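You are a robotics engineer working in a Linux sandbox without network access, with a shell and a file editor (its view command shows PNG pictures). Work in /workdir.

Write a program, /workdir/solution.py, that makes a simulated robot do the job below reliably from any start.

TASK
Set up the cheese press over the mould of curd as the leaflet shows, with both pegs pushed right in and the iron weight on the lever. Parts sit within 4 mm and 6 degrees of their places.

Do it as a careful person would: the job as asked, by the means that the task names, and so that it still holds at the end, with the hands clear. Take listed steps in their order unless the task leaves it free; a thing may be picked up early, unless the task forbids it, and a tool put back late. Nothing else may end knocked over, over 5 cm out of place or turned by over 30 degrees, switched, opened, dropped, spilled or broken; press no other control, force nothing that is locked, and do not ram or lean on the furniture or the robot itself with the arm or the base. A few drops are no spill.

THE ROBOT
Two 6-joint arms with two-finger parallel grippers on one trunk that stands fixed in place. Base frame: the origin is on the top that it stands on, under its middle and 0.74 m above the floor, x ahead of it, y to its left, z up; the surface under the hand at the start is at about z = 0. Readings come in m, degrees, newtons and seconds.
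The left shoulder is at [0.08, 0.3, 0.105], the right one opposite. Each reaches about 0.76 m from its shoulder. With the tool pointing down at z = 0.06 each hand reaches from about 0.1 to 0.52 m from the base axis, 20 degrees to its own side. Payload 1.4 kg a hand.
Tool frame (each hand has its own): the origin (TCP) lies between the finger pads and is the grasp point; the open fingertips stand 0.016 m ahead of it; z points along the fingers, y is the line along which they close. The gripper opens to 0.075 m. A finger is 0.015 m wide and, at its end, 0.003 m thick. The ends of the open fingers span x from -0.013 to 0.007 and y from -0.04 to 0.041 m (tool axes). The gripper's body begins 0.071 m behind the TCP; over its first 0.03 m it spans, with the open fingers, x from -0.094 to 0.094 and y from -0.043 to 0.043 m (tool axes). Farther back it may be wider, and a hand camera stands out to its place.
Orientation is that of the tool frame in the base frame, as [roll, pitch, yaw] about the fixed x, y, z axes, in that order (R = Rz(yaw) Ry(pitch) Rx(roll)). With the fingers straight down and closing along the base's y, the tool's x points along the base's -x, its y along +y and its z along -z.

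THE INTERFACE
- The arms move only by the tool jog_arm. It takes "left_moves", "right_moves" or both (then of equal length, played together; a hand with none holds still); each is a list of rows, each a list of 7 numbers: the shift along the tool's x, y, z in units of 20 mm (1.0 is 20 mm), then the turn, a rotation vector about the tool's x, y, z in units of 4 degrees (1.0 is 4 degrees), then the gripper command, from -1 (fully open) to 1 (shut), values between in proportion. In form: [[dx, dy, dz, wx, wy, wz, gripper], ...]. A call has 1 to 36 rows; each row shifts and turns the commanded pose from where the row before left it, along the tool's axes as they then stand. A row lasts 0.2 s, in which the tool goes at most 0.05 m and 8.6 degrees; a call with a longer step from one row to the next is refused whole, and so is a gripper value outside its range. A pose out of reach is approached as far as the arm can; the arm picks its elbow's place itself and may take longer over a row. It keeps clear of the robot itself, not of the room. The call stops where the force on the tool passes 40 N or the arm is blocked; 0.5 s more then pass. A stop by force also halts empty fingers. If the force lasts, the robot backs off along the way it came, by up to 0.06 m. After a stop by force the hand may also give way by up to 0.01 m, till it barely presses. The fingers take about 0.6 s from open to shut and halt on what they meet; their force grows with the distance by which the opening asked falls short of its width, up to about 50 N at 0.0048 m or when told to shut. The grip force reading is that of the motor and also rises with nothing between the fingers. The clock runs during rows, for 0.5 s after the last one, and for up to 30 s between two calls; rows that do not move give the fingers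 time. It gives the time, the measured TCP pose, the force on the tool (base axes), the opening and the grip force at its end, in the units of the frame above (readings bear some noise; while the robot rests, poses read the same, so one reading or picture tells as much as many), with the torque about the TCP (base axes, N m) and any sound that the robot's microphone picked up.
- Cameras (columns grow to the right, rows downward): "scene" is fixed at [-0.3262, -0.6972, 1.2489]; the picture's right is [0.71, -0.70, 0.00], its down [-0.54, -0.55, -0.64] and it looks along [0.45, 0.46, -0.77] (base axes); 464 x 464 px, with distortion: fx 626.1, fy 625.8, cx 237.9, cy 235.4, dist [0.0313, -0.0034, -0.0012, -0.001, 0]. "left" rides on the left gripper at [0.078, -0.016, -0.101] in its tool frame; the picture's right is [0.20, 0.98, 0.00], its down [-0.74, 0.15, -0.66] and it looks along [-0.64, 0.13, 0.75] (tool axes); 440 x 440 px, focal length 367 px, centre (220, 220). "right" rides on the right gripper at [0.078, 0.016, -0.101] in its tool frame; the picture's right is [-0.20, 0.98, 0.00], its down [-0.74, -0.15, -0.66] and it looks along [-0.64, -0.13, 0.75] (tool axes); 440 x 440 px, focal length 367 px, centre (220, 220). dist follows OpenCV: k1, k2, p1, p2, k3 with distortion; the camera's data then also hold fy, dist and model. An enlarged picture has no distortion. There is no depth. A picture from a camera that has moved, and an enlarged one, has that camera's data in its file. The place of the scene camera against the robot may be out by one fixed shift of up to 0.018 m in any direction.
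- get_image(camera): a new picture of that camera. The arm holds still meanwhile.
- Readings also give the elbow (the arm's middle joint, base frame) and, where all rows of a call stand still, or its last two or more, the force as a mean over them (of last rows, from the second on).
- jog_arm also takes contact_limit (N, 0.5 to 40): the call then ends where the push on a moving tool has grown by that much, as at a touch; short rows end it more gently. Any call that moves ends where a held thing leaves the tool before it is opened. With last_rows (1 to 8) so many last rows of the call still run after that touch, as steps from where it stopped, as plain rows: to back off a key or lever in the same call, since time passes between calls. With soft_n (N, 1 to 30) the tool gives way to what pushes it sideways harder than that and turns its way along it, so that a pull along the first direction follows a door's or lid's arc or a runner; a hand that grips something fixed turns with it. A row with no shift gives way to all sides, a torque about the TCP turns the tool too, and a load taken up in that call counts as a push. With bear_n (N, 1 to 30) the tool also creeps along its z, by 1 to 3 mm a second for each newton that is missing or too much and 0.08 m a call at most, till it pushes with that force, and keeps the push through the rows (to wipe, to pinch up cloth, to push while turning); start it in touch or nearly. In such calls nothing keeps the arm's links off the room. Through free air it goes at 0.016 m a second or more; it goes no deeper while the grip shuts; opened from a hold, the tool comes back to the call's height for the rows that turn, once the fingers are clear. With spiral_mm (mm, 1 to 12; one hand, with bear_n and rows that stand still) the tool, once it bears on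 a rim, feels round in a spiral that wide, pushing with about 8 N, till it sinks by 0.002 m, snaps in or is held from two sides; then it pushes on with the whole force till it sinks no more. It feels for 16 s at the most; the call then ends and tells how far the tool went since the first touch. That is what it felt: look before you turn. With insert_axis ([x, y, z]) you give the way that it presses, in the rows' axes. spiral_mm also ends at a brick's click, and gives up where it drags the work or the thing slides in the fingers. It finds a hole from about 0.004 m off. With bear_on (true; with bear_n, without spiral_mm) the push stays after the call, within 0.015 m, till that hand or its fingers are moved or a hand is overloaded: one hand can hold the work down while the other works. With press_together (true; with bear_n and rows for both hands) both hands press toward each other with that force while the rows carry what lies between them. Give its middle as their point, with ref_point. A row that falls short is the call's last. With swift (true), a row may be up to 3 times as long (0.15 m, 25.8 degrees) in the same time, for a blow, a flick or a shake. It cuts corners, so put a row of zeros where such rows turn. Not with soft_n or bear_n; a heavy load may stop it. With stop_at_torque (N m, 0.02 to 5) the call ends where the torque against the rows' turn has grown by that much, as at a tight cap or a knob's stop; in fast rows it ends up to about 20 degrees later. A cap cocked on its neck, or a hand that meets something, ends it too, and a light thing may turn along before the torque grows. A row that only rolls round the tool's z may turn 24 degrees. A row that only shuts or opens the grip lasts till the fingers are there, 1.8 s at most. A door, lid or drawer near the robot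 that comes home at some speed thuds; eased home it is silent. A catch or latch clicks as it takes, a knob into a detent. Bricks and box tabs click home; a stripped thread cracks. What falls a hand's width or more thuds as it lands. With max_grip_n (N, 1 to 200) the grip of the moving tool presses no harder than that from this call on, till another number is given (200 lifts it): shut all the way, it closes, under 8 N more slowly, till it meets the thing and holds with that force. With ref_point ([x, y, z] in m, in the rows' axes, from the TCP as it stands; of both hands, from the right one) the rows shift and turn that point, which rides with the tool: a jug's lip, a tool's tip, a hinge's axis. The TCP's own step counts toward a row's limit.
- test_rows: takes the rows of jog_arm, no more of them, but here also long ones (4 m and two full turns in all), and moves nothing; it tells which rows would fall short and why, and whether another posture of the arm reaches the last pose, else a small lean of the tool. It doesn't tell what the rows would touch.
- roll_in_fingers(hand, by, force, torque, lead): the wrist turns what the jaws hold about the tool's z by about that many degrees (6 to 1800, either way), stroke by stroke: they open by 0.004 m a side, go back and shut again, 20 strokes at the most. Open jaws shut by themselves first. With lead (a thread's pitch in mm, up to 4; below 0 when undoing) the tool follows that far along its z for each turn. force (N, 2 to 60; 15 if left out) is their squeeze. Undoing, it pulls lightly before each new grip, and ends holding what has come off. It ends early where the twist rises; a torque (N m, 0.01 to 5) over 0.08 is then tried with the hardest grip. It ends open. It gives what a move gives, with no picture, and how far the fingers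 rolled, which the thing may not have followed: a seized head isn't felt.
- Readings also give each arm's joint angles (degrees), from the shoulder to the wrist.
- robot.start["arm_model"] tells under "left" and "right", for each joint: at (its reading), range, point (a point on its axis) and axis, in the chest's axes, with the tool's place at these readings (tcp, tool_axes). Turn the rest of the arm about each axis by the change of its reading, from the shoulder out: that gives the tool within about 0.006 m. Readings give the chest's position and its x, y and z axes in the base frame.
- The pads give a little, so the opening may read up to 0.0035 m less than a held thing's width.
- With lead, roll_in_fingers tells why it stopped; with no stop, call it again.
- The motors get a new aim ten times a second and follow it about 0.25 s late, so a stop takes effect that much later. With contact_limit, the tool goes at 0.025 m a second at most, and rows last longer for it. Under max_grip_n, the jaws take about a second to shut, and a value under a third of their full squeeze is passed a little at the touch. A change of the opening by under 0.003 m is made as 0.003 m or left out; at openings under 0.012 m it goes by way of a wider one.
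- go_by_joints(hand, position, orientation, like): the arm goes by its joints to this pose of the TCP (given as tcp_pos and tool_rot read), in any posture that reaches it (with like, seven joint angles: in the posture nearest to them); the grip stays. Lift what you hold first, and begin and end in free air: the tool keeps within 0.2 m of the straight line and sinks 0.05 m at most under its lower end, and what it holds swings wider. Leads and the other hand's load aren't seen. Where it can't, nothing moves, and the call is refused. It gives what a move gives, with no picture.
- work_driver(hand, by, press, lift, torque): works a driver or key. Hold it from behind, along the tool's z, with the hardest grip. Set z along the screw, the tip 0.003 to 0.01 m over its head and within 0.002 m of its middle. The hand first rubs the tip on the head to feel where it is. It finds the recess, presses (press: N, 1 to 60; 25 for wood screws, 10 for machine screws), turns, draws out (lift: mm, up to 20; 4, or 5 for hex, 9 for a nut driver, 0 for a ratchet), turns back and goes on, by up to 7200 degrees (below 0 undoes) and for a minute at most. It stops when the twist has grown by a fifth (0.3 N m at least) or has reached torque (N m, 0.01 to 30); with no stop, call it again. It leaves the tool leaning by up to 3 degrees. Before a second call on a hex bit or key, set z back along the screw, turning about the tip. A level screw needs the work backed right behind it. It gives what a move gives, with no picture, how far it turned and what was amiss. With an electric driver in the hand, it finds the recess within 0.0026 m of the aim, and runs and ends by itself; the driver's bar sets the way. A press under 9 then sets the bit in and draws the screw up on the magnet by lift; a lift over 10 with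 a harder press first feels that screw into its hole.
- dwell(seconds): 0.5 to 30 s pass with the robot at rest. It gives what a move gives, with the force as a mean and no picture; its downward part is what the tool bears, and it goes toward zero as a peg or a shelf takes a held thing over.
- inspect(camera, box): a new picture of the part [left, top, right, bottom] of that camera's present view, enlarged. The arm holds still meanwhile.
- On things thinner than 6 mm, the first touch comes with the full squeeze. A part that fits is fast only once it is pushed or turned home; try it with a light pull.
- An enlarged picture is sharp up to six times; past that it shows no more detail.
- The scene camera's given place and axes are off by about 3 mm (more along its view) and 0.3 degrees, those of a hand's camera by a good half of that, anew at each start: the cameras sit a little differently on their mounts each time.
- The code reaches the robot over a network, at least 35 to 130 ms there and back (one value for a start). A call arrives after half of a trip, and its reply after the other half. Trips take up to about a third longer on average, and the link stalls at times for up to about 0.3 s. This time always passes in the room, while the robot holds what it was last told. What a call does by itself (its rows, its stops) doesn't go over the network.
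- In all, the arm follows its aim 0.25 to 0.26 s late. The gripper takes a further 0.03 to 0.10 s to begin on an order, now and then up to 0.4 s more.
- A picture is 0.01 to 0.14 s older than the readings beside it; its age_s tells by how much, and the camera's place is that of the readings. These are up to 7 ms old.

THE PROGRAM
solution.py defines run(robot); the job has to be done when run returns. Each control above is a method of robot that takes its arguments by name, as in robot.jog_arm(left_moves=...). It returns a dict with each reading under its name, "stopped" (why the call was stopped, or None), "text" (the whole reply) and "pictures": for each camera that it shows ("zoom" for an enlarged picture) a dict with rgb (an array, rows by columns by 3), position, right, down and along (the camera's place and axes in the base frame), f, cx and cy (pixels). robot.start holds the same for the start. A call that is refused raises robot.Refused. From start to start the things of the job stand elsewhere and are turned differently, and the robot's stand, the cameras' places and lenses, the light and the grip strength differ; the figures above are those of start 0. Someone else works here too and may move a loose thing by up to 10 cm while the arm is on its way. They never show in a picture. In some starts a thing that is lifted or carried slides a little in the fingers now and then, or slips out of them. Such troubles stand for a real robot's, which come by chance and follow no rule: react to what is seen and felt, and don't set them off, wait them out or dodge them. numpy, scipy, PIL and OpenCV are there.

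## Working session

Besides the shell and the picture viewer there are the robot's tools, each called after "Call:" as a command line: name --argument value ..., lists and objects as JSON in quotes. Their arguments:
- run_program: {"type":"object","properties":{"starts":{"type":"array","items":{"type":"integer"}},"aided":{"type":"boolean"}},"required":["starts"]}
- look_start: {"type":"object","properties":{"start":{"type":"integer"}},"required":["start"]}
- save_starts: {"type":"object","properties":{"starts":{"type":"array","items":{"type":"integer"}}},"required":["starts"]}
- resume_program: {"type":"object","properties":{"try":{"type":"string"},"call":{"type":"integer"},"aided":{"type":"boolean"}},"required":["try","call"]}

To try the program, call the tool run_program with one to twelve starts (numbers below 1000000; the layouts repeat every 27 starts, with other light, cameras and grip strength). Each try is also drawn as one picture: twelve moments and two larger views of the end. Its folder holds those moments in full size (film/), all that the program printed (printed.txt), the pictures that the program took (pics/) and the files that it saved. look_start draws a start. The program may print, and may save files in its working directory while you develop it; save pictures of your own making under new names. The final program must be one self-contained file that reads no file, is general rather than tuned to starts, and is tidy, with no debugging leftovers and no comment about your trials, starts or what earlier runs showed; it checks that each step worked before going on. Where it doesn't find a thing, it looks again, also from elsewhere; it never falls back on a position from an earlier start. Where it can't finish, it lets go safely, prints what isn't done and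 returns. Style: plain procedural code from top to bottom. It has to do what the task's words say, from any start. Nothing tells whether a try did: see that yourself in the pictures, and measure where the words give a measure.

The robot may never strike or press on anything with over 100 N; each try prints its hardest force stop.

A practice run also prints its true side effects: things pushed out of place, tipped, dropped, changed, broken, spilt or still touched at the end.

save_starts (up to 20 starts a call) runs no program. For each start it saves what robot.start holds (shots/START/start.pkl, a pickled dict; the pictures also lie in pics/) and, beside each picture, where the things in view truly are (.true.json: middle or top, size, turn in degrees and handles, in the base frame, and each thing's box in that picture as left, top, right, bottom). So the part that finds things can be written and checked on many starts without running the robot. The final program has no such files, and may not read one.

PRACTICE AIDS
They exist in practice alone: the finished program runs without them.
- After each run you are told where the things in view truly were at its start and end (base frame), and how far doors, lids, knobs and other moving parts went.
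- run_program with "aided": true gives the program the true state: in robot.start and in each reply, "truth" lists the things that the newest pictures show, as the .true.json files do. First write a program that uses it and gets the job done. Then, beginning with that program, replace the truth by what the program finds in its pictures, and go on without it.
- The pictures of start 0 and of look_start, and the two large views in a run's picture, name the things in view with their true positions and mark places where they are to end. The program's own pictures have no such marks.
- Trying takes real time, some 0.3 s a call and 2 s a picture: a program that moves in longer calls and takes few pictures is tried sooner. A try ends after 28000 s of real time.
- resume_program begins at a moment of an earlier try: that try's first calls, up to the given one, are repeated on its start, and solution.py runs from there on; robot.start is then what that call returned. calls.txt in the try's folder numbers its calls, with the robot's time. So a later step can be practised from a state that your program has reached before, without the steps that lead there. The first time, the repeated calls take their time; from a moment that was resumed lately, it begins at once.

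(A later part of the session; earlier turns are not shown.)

View /workdir/runs/023_start33/film.png

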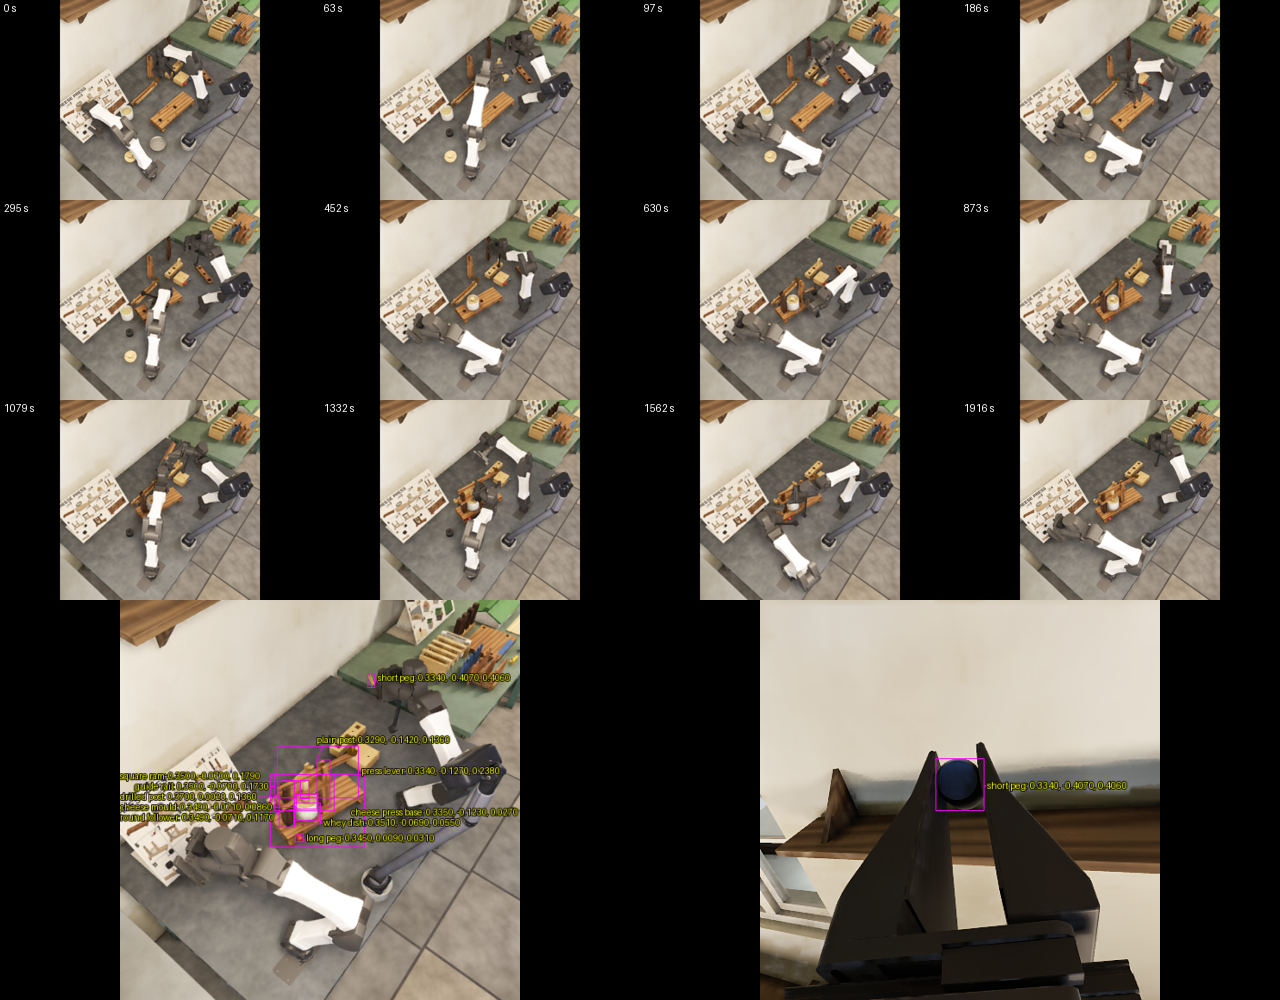

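```bash
cd /workdir && for r in 41 17; do echo == $r; grep -n "TAKE ram" runs/023_start$r/log.txt | head -1; n=$(grep -n "TAKE ram" runs/023_start$r/log.txt | head -1 | cut -d: -f1); tail -n +$n runs/023_start$r/log.txt | grep -v "fit \|weigh" | head -24 | cut -c1-260; done
```

```text
== 41
1293: 835.7   257 TAKE ram right [-0.  -4.2 70.4] [ 0.6 -0.  -0.8] 0
 835.7   257 TAKE ram right [-0.  -4.2 70.4] [ 0.6 -0.  -0.8] 0
 835.7   257 path left 0.04 2
 843.9   257 arrived left [ 0.2 -0.3  0.4  0.4 -0.  -0.5]
 843.9   257 path right 0.04 2
 849.4   257 arrived right [-0.   0.7 -0.1 -0.  -0.2  0.4]
 854.0   258 at grasp [ 3.8 -0.6  2.9 -0.1  0.4  0.4] [0.  0.4 0.4]
 856.5   258 at grasp [-0.3  0.4  0.4  0.1 -0.  -0.2] [ 1.  -0.3 -1.9]
 858.5   258 closed 17.1 52.3
 861.7   258 lift [ 1.4  0.5  0.8 -0.3  0.2  0.2] [-1.1  0.6  2. ] 17.1
 864.8   258 lift [-0.2  0.6 -0.1 -0.1  0.   0.2] [-1.5  0.8  2.9] 17.1
 864.8   259 ROUTE ram 4.0 0 0
 864.8   259 PUT IN ram right [ 0.6 -0.  -0.8] [ 23.5 -26.3 111.7  55.  106.2  20.6]
 864.8   259 path right 0.04 3
 869.3   259 STOPPED stopped in row 11 (right hand): the held thing left the tool; the commanded pose is now the measured one
 869.3   259 TRUTH base [ 314. -283.    0.] -92.0 believed [ 309.8 -277.8   -1.5]
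 869.3   259 TRUTH dish [-55.1   1.1  55. ] -49.0 0 [0.046, 0.064] believed [-55.2   0.8  55. ]
 869.3   259 TRUTH mould [-55.    0.1  86. ] 80.0 0 [0.05, 0.122] believed [-55.3   0.4  86.3]
 869.3   259 TRUTH follower [-54.1   1.1 117. ] -23.0 0 [0.098, 0.136] believed [-55.    1.2 117.2]
 869.3   259 TRUTH drilled post [-130.1    0.5  136. ] -92.0 0 [0.017, 0.255] believed [-130.2    0.6  136.5]
 869.3   259 TRUTH plain post [ 20.   -0.3 136. ] 88.0 0 [0.017, 0.255] believed [ 20.1   0.5 135.9]
 869.3   259 TRUTH rail [-55.1   1.1 173. ] -92.0 0 [0.165, 0.181] believed [-55.3   0.5 173.5]
 869.3   259 TRUTH ram [464.7 160.3  19. ] 124.0 94 [0.003, 0.035] believed [401.5 195.6 286.3]
 869.3   259 TRUTH short peg [278.7 -43.3  31. ] -90.0 93 [0.02, 0.041] believed [277.9 -41.9  31.1]
 869.3   259 TRUTH long peg [-130.2  -25.6   31. ] -93.0 90 [0.019, 0.042] believed [-130.   -26.5   31.1]
== 17
1300: 809.5   241 TAKE ram right [-0.  -4.1 68.9] [ 0.9 -0.  -0.5] 0
 809.5   241 TAKE ram right [-0.  -4.1 68.9] [ 0.9 -0.  -0.5] 0
 809.5   241 path left 0.04 2
 817.6   241 arrived left [ 1.2 -0.2  0.2 -0.2  1.   0.6]
 817.6   241 path right 0.04 3
 826.5   241 arrived right [-0.1  0.1  0.  -0.1  0.1  0.2]
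 829.5   241 at grasp [ 0.6  0.   0.2 -0.1  0.2  0. ] [ 2.3 -0.3 -1.2]
 831.5   241 at grasp [-0.4 -0.2 -0.1 -0.1  0.   0. ] [ 2.5 -0.2 -1.3]
 833.6   241 closed 17.3 55.5
 835.9   241 lift [ 1.6 -0.6  0.6  0.1  0.3  0.1] [-2.5 -0.2  1.9] 17.0
 839.1   241 lift [ 1.1  0.2  0.2 -0.1  0.1 -0.1] [-4.3 -0.3  2.8] 17.0
 839.1   242 ROUTE ram 4.0 0 0
 839.1   242 PUT IN ram right [ 0.   0.9 -0.5] [ 61.7  -4.8 108.8  13.6  65.8 -13.2]
 839.1   243 path right 0.04 5
 847.3   243 STOPPED stopped in row 32 (right hand): the held thing left the tool; the commanded pose is now the measured one
 847.3   243 TRUTH base [277. 104.   0.] -1.0 believed [289.5 101.5  -0.4]
 847.3   243 TRUTH dish [-55.   1.  55.] 40.0 0 [0.046, 0.064] believed [-55.1   0.4  55. ]
 847.3   243 TRUTH mould [-54.    0.1  86. ] 85.0 0 [0.05, 0.122] believed [-54.3   0.2  86.3]
 847.3   243 TRUTH follower [-55.   0. 117.] 178.0 0 [0.098, 0.136] believed [-55.   -0.6 117.1]
 847.3   243 TRUTH drilled post [-130.     0.7  136. ] -1.0 0 [0.017, 0.255] believed [-130.1    0.1  135.8]
 847.3   243 TRUTH plain post [ 20.    0.3 136. ] -1.0 0 [0.017, 0.255] believed [ 19.5   0.2 135.7]
 847.3   243 TRUTH rail [-55.   0. 173.] -1.0 0 [0.165, 0.181] believed [-55.6  -0.2 172.5]
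 847.3   243 TRUTH ram [ 54.7 -37.1  55. ] -113.0 90 [0.046, 0.064] believed [ 77.2 -91.  358.6]
 847.3   243 TRUTH long peg [-129.6  -25.3   31. ] -1.0 90 [0.022, 0.039] believed [-129.9  -25.9   30.8]
 847.3   243 TRUTH short peg [  38.6 -263.4   31. ] -90.0 93 [0.02, 0.041] believed [  39.4 -263.4   30.3]
```

```bash
cd /workdir && cat src/p8b_search.py
```

```text
# ---------------------------------------------------------------- searching pictures

# Lightness, red against blue and red against green, less the table's; and their spreads.
TONES = {"wood": ((0.05, 0.73, 0.35), (0.4, 0.16, 0.07)), "dark": ((-0.47, 0.48, 0.3), (0.3, 0.16, 0.09)),
         "pale": ((0.5, 0.52, 0.17), (0.4, 0.17, 0.08)), "white": ((0.7, 0.22, 0.06), (0.3, 0.24, 0.08)),
         "paper": ((0.85, 0.05, 0.02), (0.35, 0.15, 0.08)), "steel": ((0.4, 0.05, 0.02), (0.7, 0.1, 0.05)),
         "iron": ((-0.5, 0.06, 0.04), (0.3, 0.1, 0.06)), "red": ((0, 1.05, 1), (0.5, 0.4, 0.35)),
         "cream": ((0.6, 0.4, 0.11), (0.4, 0.17, 0.08)),
         "blue": ((0.1, -0.6, -0.23), (0.5, 0.25, 0.18))}


# The most distinct things come first, and holders before what they hold.
SEARCH_ORDER = ("base", "mould", "leaflet", *POSTS, "peg block", "rack", "lever", "cradle", "rail",
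                "dish", "follower", "weight", "ram", "long peg", "short peg")
TABLE_AREA = ((0.36, 0), (0.38, 0.9))
CELLS = np.mgrid[0.03:0.72:0.04, -0.88:0.9:0.04, 0.02:0.03].reshape(3, -1).T
NOTHING = {"match": 0, "share": 0, "worth": 0}
FOUND, DOUBTED, SURE = 0.3, 0.2, 0.3
# The turn that leaves a thing's outline much the same.
RIVALS = {"base": np.pi, "lever": np.pi, "drilled post": np.pi / 2, "plain post": np.pi / 2}


def rests(name):
    """The ways in which a thing can lie on a flat top, the usual one first; its middle is over
    the origin."""
    side, edge = spin(1, np.pi / 2), spin(0, np.pi / 2)
    turns = [np.eye(4)]
    if "post" in name:
        turns += [side, edge]
    elif name == "lever":
        turns += [spin(1, 2.3 * DEG), edge @ spin(2, 2.3 * DEG), inverse(edge) @ spin(2, -2.3 * DEG)]
    elif name in ("long peg", "short peg", "ram", "rail"):
        turns += [edge if name == "rail" else resting_pose(name)]
    poses = [moved(T, -np.r_[apply(T, MIDDLE[name])[:2], apply(T, CORNERS[name])[:, 2].min()]) for T in turns]
    if name == "lever":
        poses[0] = moved(poses[0], -0.0093 * UP)
    return poses


def pixel_grid(view, step):
    return np.mgrid[2:view["size"] - 2:step, 2:view["size"] - 2:step].reshape(2, -1).T


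def tinted(w, view):
    """Adds to a view its tones less those of the table."""
    camera, uv = where(w, CAMERAS[view["camera"]]), pixel_grid(view, 8)
    rays = rays_through(view, uv)
    depth, stuff, _ = cast(seen_from(camera, scenery(w, view["camera"])), rays)
    off_middle = np.linalg.norm(apply(camera, rays * depth[:, None]) - (0.35, 0, 0), axis=1)
    u, v = uv[np.argsort(off_middle + 9 * (stuff != "table"))[:sum(stuff == "table") * 2 // 3 + 1]].T
    table = np.median(view["tones"][v, u], 0)
    return dict(view, tints=view["tones"] - np.clip(table, (0, -0.1, -0.05), (9, 0.22, 0.11)))


def likeness(tints, name):
    """How well colours suit a thing; either post may be of either wood."""
    stuffs = ("wood", "dark") if name in POSTS else (SHAPES[name][0]["stuff"],)
    misses = [(((tints - TONES[stuff][0]) / TONES[stuff][1]) ** 2).sum(-1) for stuff in stuffs]
    return np.exp(-np.min(misses, 0) / 4)


def inner_points(name):
    balls = part_balls(name)[:len(part_balls(name)) if "peg" not in name else 3]
    return balls[np.linspace(0, len(balls) - 1, 16).astype(int), :3]


def rarity(marks, whole):
    """Weights that make each direction of an outline count alike, its ends as much as its sides."""
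    ways, all_ways = (m["normal"] * np.where(m["outline"], m["outward"], 1)[:, None] for m in (marks, whole))
    return marks["length"] / (np.exp(6 * (ways @ all_ways.T - 1)) @ whole["length"] + 0.03 * whole["length"].sum())


def candidates(w, view, name, poses, area):
    """Scores and poses of a thing that rests in one of these poses within an area (middle and
    half size); the best first, and no two alike."""
    camera = where(w, CAMERAS[view["camera"]])
    back, inner, colour = inverse(camera), inner_points(name), likeness(view["tints"], name)
    known = seen_from(camera, scenery(w, view["camera"], name))
    grid = pixel_grid(view, 2)
    spread = 9 + int(view["f"] / 50)
    grid = grid[cv2.dilate(cv2.blur(colour, (3, 3)), np.ones((spread, spread)))[grid[:, 1], grid[:, 0]] > 0.5]
    rays, tiles = rays_through(view, grid), grid * 5 // view["size"] @ (1, 5)
    found = []
    for rest in poses:
        depth = (apply(rest, MIDDLE[name])[2] - camera[2, 3]) / np.minimum(rays @ camera[2, :3], -1e-3)
        places = apply(camera, rays * depth[:, None]) * [1, 1, 0]
        possible = (depth > 0.1) & (abs(places[:, :2] - area[0]) < area[1]).all(1)
        possible[possible] = depth[possible] < cast(known, rays[possible])[0]
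        reach = np.linalg.norm(apply(rest, CORNERS[name])[:, :2], axis=1).max()
        for tile in np.unique(tiles[possible]):
            group = possible & (tiles == tile)
            centre, size = places[group].mean(0), reach * view["f"] / depth[group].mean()
            blur = 2 if size < 30 else 3 if size < 80 else 5
            offsets = (places[group] - centre)[::1 + blur // 2, None] @ camera[:3, :3]
            count = 1 if name in ROUND and rest[2, 2] > 0.9 else int(max(2 * size / blur, 24))
            for heading in spin(2, np.arange(count) * 2 * np.pi / count):
                T = moved(heading @ rest, centre)
                uv = np.clip(pixels(view, apply(back @ T, inner) + offsets) + 0.5, 0, view["size"] - 1).astype(int)
                tint = colour[uv[..., 1], uv[..., 0]].mean(1)
                near = np.flatnonzero(tint > 0.3)
                marks = len(near) and edge_marks(view, name, back @ T, [("table", TABLE, back)], 30, True)
                if marks and len(marks["X"]) >= 12:
                    marks["kind"] *= apply(rest, CORNERS[name])[:, 2].min() < 0.02
                    support = edge_support(view, marks, pixels(view, marks["X"] + offsets[near]), blur)
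                    score = tint[near] * np.average(support, 1, rarity(marks, marks) ** 0.5)
                    found.append((score.max(), moved(T, camera[:3, :3] @ offsets[near[score.argmax()], 0])))
    return sorted(found, key=lambda pair: -pair[0])


def unlike(found, name, count, far, turn):
    """The first few of the (score, pose) pairs that lie or are turned this far apart."""
    kept, middle = [], shift(*MIDDLE[name])
    for score, T in found:
        if len(kept) < count and all(np.greater(gap(T @ middle, U @ middle), (far, turn)).any() for U in kept):
            kept.append(T)
    return kept


def draft(w):
    """A copy of what is known, to try a guess on."""
    return dict(w, frames=dict(w["frames"]), cov=w["cov"].copy(), errors=dict(w["errors"]))


def aimed(w, camera, name, T):
    """A draft in which a camera sees the middle of a thing where it would be at T."""
    w = draft(w)
    seen, slope, _ = relative(w, CAMERAS[camera], name)
    middle, wanted = (apply(U, MIDDLE[name]) for U in (seen, inverse(where(w, CAMERAS[camera])) @ T))
    rows = np.vstack([pixel_motion({"f": middle[2] / 0.004}, seen, middle[None])[0].T,
                      np.r_[0, 0, 0, T[2, :3]] / (6 * DEG)])
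    correct(w, rows @ slope, (wanted * middle[2] / wanted[2] - middle) / 0.004, np.eye(3))
    return w


def supposing(w, camera, name, T):
    """A draft in which a thing is found anew at T."""
    w, about = draft(w), adjoint(pose(T[:3, :3].T))
    set_frame(w, name, "room", T, about @ doubt((200, 200, 0.7), (0.2, 0.2, 30)) @ about.T)
    return aimed(w, camera, name, T)


def clashes(w, name):
    """Whether a thing would lie inside another."""
    balls = np.c_[apply(where(w, name), inner_points(name)), np.zeros(16)]
    return (room_to_things(balls[:, None], obstacles(things(w, name, "leaflet"))) < 0.002).mean() > 0.3


def weigh(w, view, name, wanted=0.7):
    """Fits a thing in a draft. Tells how well its edges and its colour match a view and what
    share of its outline shows; the match is worth less if that is under the wanted share."""
    dev_record(w, view, name)  # DEV
    fit, parent = fit_in(w, view, name, 0), w["frames"][name][0]
    if not fit or fit["length"] < 150:
        return NOTHING
    believe(w, view, name, fit)
    camera = where(w, CAMERAS[view["camera"]])
    others = seen_from(camera, scenery(w, view["camera"], name))
    T, uv = inverse(camera) @ where(w, name), pixel_grid(view, 5)
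    holder = [item for item in others if item[0] in ("table", parent)]
    shown, whole = ({key: value[marks["outline"]] for key, value in marks.items()} for marks in
                    (edge_marks(view, name, T, others, 150), edge_marks(view, name, T, holder, 150, True)))
    _, stuff, owner = cast(others + [(name, SHAPES[name], T)], rays_through(view, uv))
    u, v = uv[(owner == name) & (stuff == SHAPES[name][0]["stuff"])].T
    if len(u) < 20 or min(len(shown["X"]), len(whole["X"])) < 12 or (parent == "room" and clashes(w, name)):
        return NOTHING
    weights = rarity(shown, whole)
    support = np.average(edge_support(view, shown, pixels(view, shown["X"]), 2), None, weights)
    tint = min(likeness(view["tints"][v, u], name).mean() / 0.55, 1)
    share = min(weights.sum() / rarity(whole, whole).sum(), 1)
    match = (fit["quality"] - 0.1 * max(fit["surprise"] - 3.5, 0)) * max(support, 0) * tint
    dev_weigh(w, view, name, fit, match, support, tint, share)  # DEV
    return {"match": match, "share": share, "worth": match * min(share / wanted, 1), "draft": w,
            "tint": np.median(view["tints"][v, u], 0)}


def best_of(guesses):
    return max(guesses, key=lambda guess: guess["worth"], default=NOTHING)


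def close_up(w, camera, name):
    """An enlarged view of where a thing is thought to be; None if it wouldn't show."""
    square = window(w, camera, name, CORNERS[name])
    if square and marks_due(w, camera, square, name)["length"].sum() > 150:
        return tinted(w, snap(w, camera, square))
    return None


def homes(w, name):
    """Drafts with a thing in each of the places that are made for it."""
    places = []
    if name == "cradle" and "lever" in w["frames"]:
        lever = where(w, "lever")
        heading = spin(2, np.arctan2(lever[1, 0], lever[0, 0]))
        places = [("room", shift(*lever[:2, 3]) @ heading, doubt((8, 1, 0.5), (0.2, 0.2, 1)))]
    elif name == "lever" and "cradle" in w["frames"]:
        places = [("room", where(w, "cradle") @ spin(2, turn), doubt((8, 1, 1), (0.5, 0.3, 1))) for turn in (0, np.pi)]
    elif name == "ram":
        places = [("rack", shift(x, 0, 0.004), doubt(1, 1.5)) for x in (0.07, 0, -0.07)]
    elif name in ("long peg", "short peg"):
        places = [("peg block", spin(2, turn) @ peg_seat(x, -45, 30), doubt((1, 1, 3), (2, 2, 0)))
                  for turn in (0, np.pi) for x in (-30, 30)]
    if name == w["step"]:
        anchor = SEATS[name][0]
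        places.append((anchor, inverse(where(w, anchor)) @ seat_of(w, name), doubt(4, 2)))
    drafts = []
    for parent, T, spread in places:
        if parent == "room" or parent in w["frames"]:
            drafts.append(draft(w))
            set_frame(drafts[-1], name, parent, T, spread)
    return drafts


def guesses(w, view, name, thorough):
    """Weighs the places where a thing may be in a view: its homes and the table; in a thorough
    search also lying over, and on the base's top."""
    camera, poses = view["camera"], rests(name)
    for trial in homes(w, name):
        close = close_up(trial, camera, name)
        yield [weigh(trial, close, name, 0.25)] if close else []
    searches = [(poses[:1], TABLE_AREA), (poses[1:], TABLE_AREA)]
    if name in SEATS and "base" in w["frames"]:
        searches.append(([moved(T, 0.046 * UP) for T in poses], (where(w, "base")[:2, 3], 0.17)))
    for poses, area in searches[:3 if thorough else name not in ("ram", "long peg", "short peg")]:
        found = [pair for pair in candidates(w, view, name, poses, area) if pair[0] > 0.16]
        for T in unlike(found, name, 3, 0.04, np.inf):
            close, middle = close_up(supposing(w, camera, name, T), camera, name), apply(T, MIDDLE[name])
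            near = candidates(w, close, name, poses, (middle[:2], 0.03)) if close else []
            yield [weigh(supposing(w, camera, name, U), close, name) for U in unlike(near, name, 4, 0.01, 0.3)]


def accept(w, name, guess):
    w.update({key: guess["draft"][key] for key in ("frames", "cov", "errors")})
    w["tints"].setdefault(name, []).append(guess["tint"])


def find_in(w, camera, names, thorough=True):
    """Searches a camera's view for things; tells which were found."""
    view, found = tinted(w, snap(w, camera)), []
    for name in names:
        best = NOTHING
        for some in guesses(w, view, name, thorough):
            best = best_of([best] + some)
            if best["worth"] > 1.5 * FOUND:
                break
        note(w, "find", camera, name, float(best["worth"]), dev_error(best["draft"], name) if best["worth"] else "")  # DEV
        if best["worth"] > FOUND:
            accept(w, name, best)
            w["faith"][name], w["lead"][name] = min(best["worth"] - DOUBTED, 0.7 * SURE), 0.02
            found.append(name)
        elif best["worth"] > 0.1 and best["match"] > DOUBTED:
            w["hints"].append(apply(where(best["draft"], name), MIDDLE[name]))
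    return found


def still_unseen(w, camera, unseen):
    """How much each cell of the table is worth another look, after a search in a camera's view."""
    unseen = unseen * np.where(in_sight(w, camera, CELLS), 0.5 if camera == "scene" else 0.2, 0.9)
    while w["hints"]:
        unseen += 2 * np.exp(-((CELLS - w["hints"].pop())[:, :2] ** 2).sum(1) / 0.1 ** 2)
    return unseen


def forget(w, name):
    for other, (parent, _) in list(w["frames"].items()):
        if parent == name:
            forget(w, other)
    for key in ("frames", "tints", "faith"):
        w[key].pop(name)


def turned_round(w, name):
    """A draft with a thing turned the other way that it may seem to stand."""
    w, middle = draft(w), shift(*MIDDLE[name])
    rehang(w, name, w["frames"][name][0], wobble(w, name, 1), middle @ spin(2, RIVALS[name]) @ inverse(middle))
    return w


def confirm(w, camera, name):
    """Checks a find from another side, and forgets one that isn't there."""
    view, T = close_up(w, camera, name), where(w, name)
    if view is None:
        return
    middle, about = apply(T, MIDDLE[name]), adjoint(shift(*-MIDDLE[name]))[:3]
    blur = np.sqrt(np.trace(about @ relative(w, CAMERAS[camera], name)[2] @ about.T))
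    drafts = [draft(w)]
    if blur > 0.012:
        found = candidates(w, view, name, [moved(T, -middle * [1, 1, 0])], (middle[:2], 2 * blur + 0.02))
        found = [(score, U) for score, U in found if gap(T, U)[1] < 12 * DEG and score > 0.16]
        drafts = [aimed(w, camera, name, U) for U in unlike(found, name, 3, 0.015, np.inf)]
    rivals = [turned_round(trial, name) for trial in drafts if name in RIVALS]
    guess, rival = (best_of([weigh(trial, view, name) for trial in some]) for some in (drafts, rivals))
    if guess["match"] < 1.5 * FOUND and guess["share"] > 0.4 and blur < 0.012:
        trial = draft(w)
        loosen(trial, name, wobble(w, name, 4))
        freer = weigh(trial, view, name)
        guess = freer if freer["match"] > guess["match"] + 0.15 else guess
    if rivals:
        w["lead"][name] += (guess["match"] - rival["match"]) * min(guess["share"], rival["share"]) ** 2
        if w["lead"][name] < 0:
            guess, w["lead"][name] = rival, -w["lead"][name]
    if guess["worth"] > FOUND if blur > 0.012 else guess["match"] > DOUBTED + 0.05:
        accept(w, name, guess)
    elif blur > 0.012:
        return
    w["faith"][name] = min(w["faith"][name] + (guess["match"] - DOUBTED) * guess["share"] ** 2, 2 * SURE)
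    note(w, "confirm", camera, name, float(guess["match"]), float(guess["share"]), blur / MM, "faith", w["faith"][name], w["lead"][name])  # DEV
    if w["faith"][name] < 0:
        forget(w, name)


def look_from_above(w, points, weights):
    """Takes a hand's camera high over the points that weigh most, and checks all that it sees."""
    near = np.exp(-((points[:, None] - points) ** 2).sum(-1) / 0.15 ** 2)
    hand = overlook(w, points[np.argmax(near @ weights * weights ** 0.2)], points, weights)
    for name in SEARCH_ORDER:
        if name in w["frames"] and name not in w["astray"] and not holder_of(w, name):
            confirm(w, hand, name)
    return hand


def missing(w):
    return [name for name in SEARCH_ORDER if name not in w["frames"]]


def tour(w, looks, thorough):
    """Looks over the table till each thing is found and has been seen from more than one side."""
    find_in(w, "scene", missing(w), thorough)
    unseen, patience = still_unseen(w, "scene", 1), dict.fromkeys(SEARCH_ORDER, 1.0)
    for _ in range(looks):
        unsure = [name for name in SEARCH_ORDER if w["faith"].get(name, 1) < SURE and patience[name] > 0.3]
        note(w, "TOUR", unsure, missing(w))  # DEV
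        if not unsure and not missing(w):
            break
        middle = np.mean([T[1, 3] for _, T in things(w)] + [0])
        points = np.vstack([CELLS] + [apply(where(w, name), inner_points(name) * (1.1, 1.1, 1)) for name in unsure])
        weights = np.r_[unseen * np.exp(-((CELLS[:, 1] - middle) / 0.62) ** 4) * bool(missing(w)),
                        np.repeat([2 * patience[name] for name in unsure], 16)]
        hand = look_from_above(w, points, weights)
        for name, seen in zip(unsure, in_sight(w, hand, points[len(CELLS):]).reshape(-1, 16)):
            patience[name] *= 0.95 - 0.35 * seen.mean()
        for name in find_in(w, hand, missing(w), thorough):
            patience[name] = 1.0
            confirm(w, "scene", name)
        unseen = still_unseen(w, hand, unseen)


def find_all(w):
    """Finds the things: first as they usually stand, then however they may lie."""
    tour(w, 7, False)
    tour(w, 18, True)
    sideways = np.concatenate([apply(T, CORNERS[name])[:, 1] for name, T in things(w)] + [[0]])
    w["span"] = sideways.min(), sideways.max()
    w["cov"] *= 2
    if all(post in w["frames"] for post in POSTS):
        drilled, plain = (np.mean(w["tints"][post], 0) @ (1, 3, -3) for post in POSTS)
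        note(w, "POSTS", drilled, plain)  # DEV
        if drilled > plain:
            for table in (w["frames"], w["block"]):
                table[POSTS[0]], table[POSTS[1]] = table[POSTS[1]], table[POSTS[0]]


def seek(w, name):
    """Looks for a thing that isn't where it was: from where the cameras are, then from above."""
    note(w, "SEEK", name)  # DEV
    if any(find_in(w, camera, [name]) for camera in (*HANDS, "scene")):
        return True
    for hand in HANDS:
        if not w["held"][hand]:
            rise(w, hand)
            park(w, hand)
    middle = where(w, name)[:3, 3] if name in w["frames"] else (0.36, 0, 0)
    unseen = 1 / (1 + (np.linalg.norm((CELLS - middle)[:, :2], axis=1) / 0.15) ** 3)
    w["floor"], found = TALLEST, find_in(w, "scene", [name])
    for _ in range(12):
        if not found:
            hand = look_from_above(w, CELLS, unseen)
            found = find_in(w, hand, [name])
            unseen = still_unseen(w, hand, unseen)
    w["floor"] = 0.0
    return bool(found)
```

```bash
cd /workdir && for d in runs/01[2-9]_* runs/02[0-3]_*; do [ -f $d/log.txt ] || continue; n=$(grep -c "closed" $d/log.txt); [ $n -gt 0 ] || continue; echo "$d grasps=$n $(grep -B60 "left the tool" $d/log.txt | grep "TAKE\|left the tool" | cut -c1-7,14-50 | tr '\n' ';' | sed 's/STOPPED stopped in//' | cut -c1-200) LOST=$(grep -c LOST $d/log.txt)"; done
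```

```text
runs/014_start22 grasps=4  LOST=0
runs/015_start14 grasps=13  LOST=0
runs/015_start2 grasps=15  LOST=0
runs/015_start22 grasps=7  LOST=0
runs/018_start14 grasps=16  LOST=0
runs/018_start21 grasps=16  LOST=0
runs/018_start3 grasps=12  LOST=0
runs/018_start4 grasps=7  LOST=0
runs/018_start6 grasps=18  LOST=0
runs/018_start7 grasps=1  LOST=0
runs/019_start11 grasps=23  LOST=0
runs/019_start24 grasps=22   74.9 TAKE base right [16.7 34.  54.7] [ 0.; 124.6  row 6 (right hand); 351.8 TAKE follower left [ 4.5  2.6 32.6] [; 379.9 STOPPED stopped in row 7 (left hand):; LOST=2
runs/019_start30 grasps=17  LOST=0
runs/019_start31 grasps=20  LOST=0
runs/019_start33 grasps=15  LOST=0
runs/019_start41 grasps=5  601.9 TAKE plain post right [  0.    5.  17; 631.7  row 9 (right hand); LOST=1
runs/023_start11 grasps=20  LOST=0
runs/023_start17 grasps=10  809.5 TAKE ram right [-0.  -4.1 68.9] [ 0.9; 847.3  row 32 (right hand; LOST=1
runs/023_start33 grasps=15  LOST=0
runs/023_start4 grasps=22  LOST=0
runs/023_start41 grasps=9  835.7 TAKE ram right [-0.  -4.2 70.4] [ 0.6; 869.3  row 11 (right hand; LOST=1
runs/023_start7 grasps=5  LOST=0
```

```bash
cd /workdir && cat src/p1_geometry.py | sed -n 1,227p | grep -v "^$" | head -200
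```

```text
import itertools
import cv2
import numpy as np
from scipy import ndimage
from scipy.spatial.transform import Rotation
MM = 0.001
DEG = np.pi / 180
UP = np.array([0.0, 0.0, 1.0])
HANDS = ("left", "right")
OTHER = {"left": "right", "right": "left"}
# ---------------------------------------------------------------- poses
def pose(turn=np.eye(3), place=(0, 0, 0)):
    T = np.eye(4)
    T[:3, :3], T[:3, 3] = turn, place
    return T
def shift(x=0.0, y=0.0, z=0.0):
    return pose(place=(x, y, z))
def spin(axis, angle):
    """Turns about axis 0, 1 or 2, for one angle or an array of them."""
    i, j = (axis + 1) % 3, (axis + 2) % 3
    T = np.zeros(np.shape(angle) + (4, 4))
    T[..., axis, axis] = T[..., 3, 3] = 1
    T[..., i, i] = T[..., j, j] = np.cos(angle)
    T[..., j, i] = np.sin(angle)
    T[..., i, j] = -T[..., j, i]
    return T
def inverse(T):
    back = np.array(T)
    back[..., :3, :3] = np.swapaxes(T[..., :3, :3], -1, -2)
    back[..., :3, 3:] = -back[..., :3, :3] @ T[..., :3, 3:]
    return back
def moved(T, by):
    """The pose or poses T, shifted along the room's axes."""
    return T + np.insert(by, 3, 0, -1)[..., None] * [0, 0, 0, 1]
def apply(T, points):
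    return np.asarray(points) @ T[:3, :3].T + T[:3, 3]
def unit(v):
    v = np.asarray(v, float)
    return v / np.maximum(np.linalg.norm(v, axis=-1, keepdims=True), 1e-12)
def axes(z, y, place=(0, 0, 0)):
    """The frame with this z axis and its y axis nearest to the given one."""
    z = unit(z)
    y = unit(y - z * np.dot(y, z))
    return pose(np.stack([np.cross(y, z), y, z], 1), place)
def from_twist(t):
    return pose(Rotation.from_rotvec(t[3:]).as_matrix(), t[:3])
def to_twist(T):
    return np.r_[T[:3, 3], Rotation.from_matrix(T[:3, :3]).as_rotvec()]
def adjoint(T):
    A = np.kron(np.eye(2), T[:3, :3])
    A[:3, 3:] = np.cross(T[:3, 3], T[:3, :3].T).T
    return A
def gap(A, B):
    """The distance and the angle between two poses."""
    t = to_twist(inverse(A) @ B)
    return np.linalg.norm(t[:3]), np.linalg.norm(t[3:])
def between(A, B, share):
    return A @ from_twist(share * to_twist(inverse(A) @ B))
# ---------------------------------------------------------------- the arms
SIDE = {"left": 1.0, "right": -1.0}
UPPER_ARM, FOREARM, WRIST = 0.264, 0.25225, 0.074
CRANK = 13.76 * DEG
TOOL = np.array([0.044, 0.0, 0.1663])
LOW = np.array([-148, -88, 24, -88, 2, -118]) * DEG
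HIGH = np.array([173, 118, 175, 88, 178, 118]) * DEG
OPEN = 0.075
STIFFNESS = np.array([80, 80, 80, 10, 10, 10])
FRICTION = np.array([0.17, 0.28, 0.4, 0.3, 0.4, 0.33]) * DEG
def shoulder(hand):
    return np.array([0.06, 0.3 * SIDE[hand], 0.105])
def links(hand, q):
    """The frames of the six links and of the tool, for one posture or many."""
    s = SIDE[hand]
    q = np.moveaxis(np.asarray(q), -1, 0)
    steps = (shift(*shoulder(hand)) @ spin(2, -s * q[0]),
             shift(x=0.02) @ spin(1, q[1]),
             shift(z=UPPER_ARM) @ spin(1, q[2]),
             shift(-FOREARM * np.sin(CRANK), 0, FOREARM * np.cos(CRANK)) @ spin(1, q[3]),
             shift(z=WRIST) @ spin(0, -s * (q[4] - np.pi / 2)),
             spin(2, -s * q[5]),
             shift(*TOOL))
    return list(itertools.accumulate(steps, np.matmul))
def tool_pose(hand, q):
    return links(hand, q)[-1]
def joints_for(hand, T):
    """Joint angles for one tool pose or many; NaN where it is out of reach."""
    s = SIDE[hand]
    x, y, z = np.moveaxis(T[..., :3, 3] - T[..., :3, :3] @ TOOL - shoulder(hand), -1, 0)
    bearing = np.arctan2(y, x)
    L = spin(2, -bearing) @ T
    pitch = (np.arctan2(L[..., 0, 2], L[..., 2, 2]) + 1.0) % (2 * np.pi) - 1.0
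    L = spin(1, -pitch) @ L
    swing = np.arctan2(-L[..., 1, 2], L[..., 2, 2])
    L = spin(0, -swing) @ L
    roll = np.arctan2(L[..., 1, 0], L[..., 0, 0])
    out = np.hypot(x, y) - 0.02 - WRIST * np.sin(pitch)
    up = z - WRIST * np.cos(pitch)
    c = (out ** 2 + up ** 2 - UPPER_ARM ** 2 - FOREARM ** 2) / (2 * UPPER_ARM * FOREARM)
    bend = np.arccos(np.where((abs(c) <= 1) & (np.hypot(x, y) > 0.05), c, np.nan))
    lean = np.arctan2(out, up) - np.arctan2(FOREARM * np.sin(bend), UPPER_ARM + FOREARM * c)
    elbow = bend + CRANK
    return np.stack([-s * bearing, lean, elbow, pitch - lean - elbow,
                     np.pi / 2 - s * swing, -s * roll], -1)
def joint_lines(hand, frames):
    """The directions of the six joints' axes and a point on each."""
    s = SIDE[hand]
    ways = [sign * F[..., :3, axis] for F, axis, sign in
            zip(frames, (2, 1, 1, 1, 0, 2), (-s, 1, 1, 1, -s, -s))]
    return np.stack(ways, -2), np.stack([F[..., :3, 3] for F in frames[:6]], -2)
def torques(hand, frames, point, force):
    """The joint torques of a force (room axes) at a point (tool axes)."""
    ways, pivots = joint_lines(hand, frames)
    at = frames[-1][..., :3, :] @ np.r_[point, 1]
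    return (np.cross(at[..., None, :] - pivots, force) * ways).sum(-1)
def joint_room(q):
    """How far the joints are from their nearest end."""
    return np.nan_to_num(np.minimum(q - LOW, HIGH - q).min(-1), nan=-1.0)
# ---------------------------------------------------------------- convex solids
def loft(rings, stuff=None, cuts=(), at=np.eye(4), smooth=False):
    """A convex solid through a stack of outlines, less the solids in cuts."""
    V = apply(at, np.array(rings, float) * MM)
    nxt = np.roll(V, -1, 1)
    sides = unit(np.cross(nxt[1:] - V[:-1], V[1:] - nxt[:-1]))
    caps = unit(np.cross(V[[0, -1]], nxt[[0, -1]]).sum(1)) * [[-1], [1]]
    normals = np.vstack([sides.reshape(-1, 3), caps])
    anchors = np.vstack([V[:-1].reshape(-1, 3), V[[0, -1], 0]])
    faces = np.concatenate([np.broadcast_to(caps[0], V[:1].shape), sides,
                            np.broadcast_to(caps[1], V[:1].shape)])
    around = np.stack([V, nxt, faces[:-1], faces[1:]], 2).reshape(-1, 4, 3)
    along = np.stack([V[:-1], V[1:], np.roll(sides, 1, 1), sides], 2).reshape(-1, 4, 3)
    own = np.reshape(rings, (-1, 3)) * MM
    low, high = own.min(0), own.max(0)
    frame = at @ shift(*(low + high) / 2)
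    return {"normals": normals, "offsets": (normals * anchors).sum(1), "stuff": stuff,
            "edges": np.vstack([around, along]), "cuts": cuts, "corners": V.reshape(-1, 3),
            "frame": frame, "middle": frame[:3, 3], "half": (high - low) / 2, "round": smooth}
def block(x, y, levels, *rest, **more):
    """A stack of rectangles (z, length, width) about (x, y); all in mm."""
    signs = ((-1, -1), (1, -1), (1, 1), (-1, 1))
    return loft([[(x + i * a / 2, y + j * b / 2, z) for i, j in signs] for z, a, b in levels],
                *rest, **more)
def box(x, y, z0, z1, length, width, *rest, **more):
    return block(x, y, [(z0, length, width), (z1, length, width)], *rest, **more)
def lathe(x, y, levels, *rest, **more):
    """A stack of circles (z, diameter) about (x, y); all in mm."""
    count = 40 if levels[0][1] > 40 else 16
    turn = np.arange(count) * 2 * np.pi / count
    scale = 1 / (1 + np.cos(np.pi / count))
    return loft([[(x + d * scale * np.cos(a), y + d * scale * np.sin(a), z) for a in turn]
                 for z, d in levels], *rest, smooth=True, **more)
def bore(x, z, length, diameter):
    """A round hole along y."""
    return lathe(0, 0, [(-length / 2, diameter), (length / 2, diameter)],
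                 at=shift(x * MM, 0, z * MM) @ spin(0, -np.pi / 2))
def crossing(solid, origin, rays):
    """Where rays from one origin enter and leave a convex solid."""
    slope = rays @ solid["normals"].T
    slope[abs(slope) < 1e-12] = 1e-12
    t = (solid["offsets"] - solid["normals"] @ origin) / slope
    return np.where(slope < 0, t, -np.inf).max(1), np.where(slope > 0, t, np.inf).min(1)
def first_hit(solid, origin, rays):
    enter, leave = crossing(solid, origin, rays)
    for cut in solid["cuts"]:
        a, b = crossing(cut, origin, rays)
        enter = np.where((a < enter + 1e-5) & (b > enter), b, enter)
    return np.where((enter < leave - 1e-5) & (enter > 0), enter, np.inf)
```

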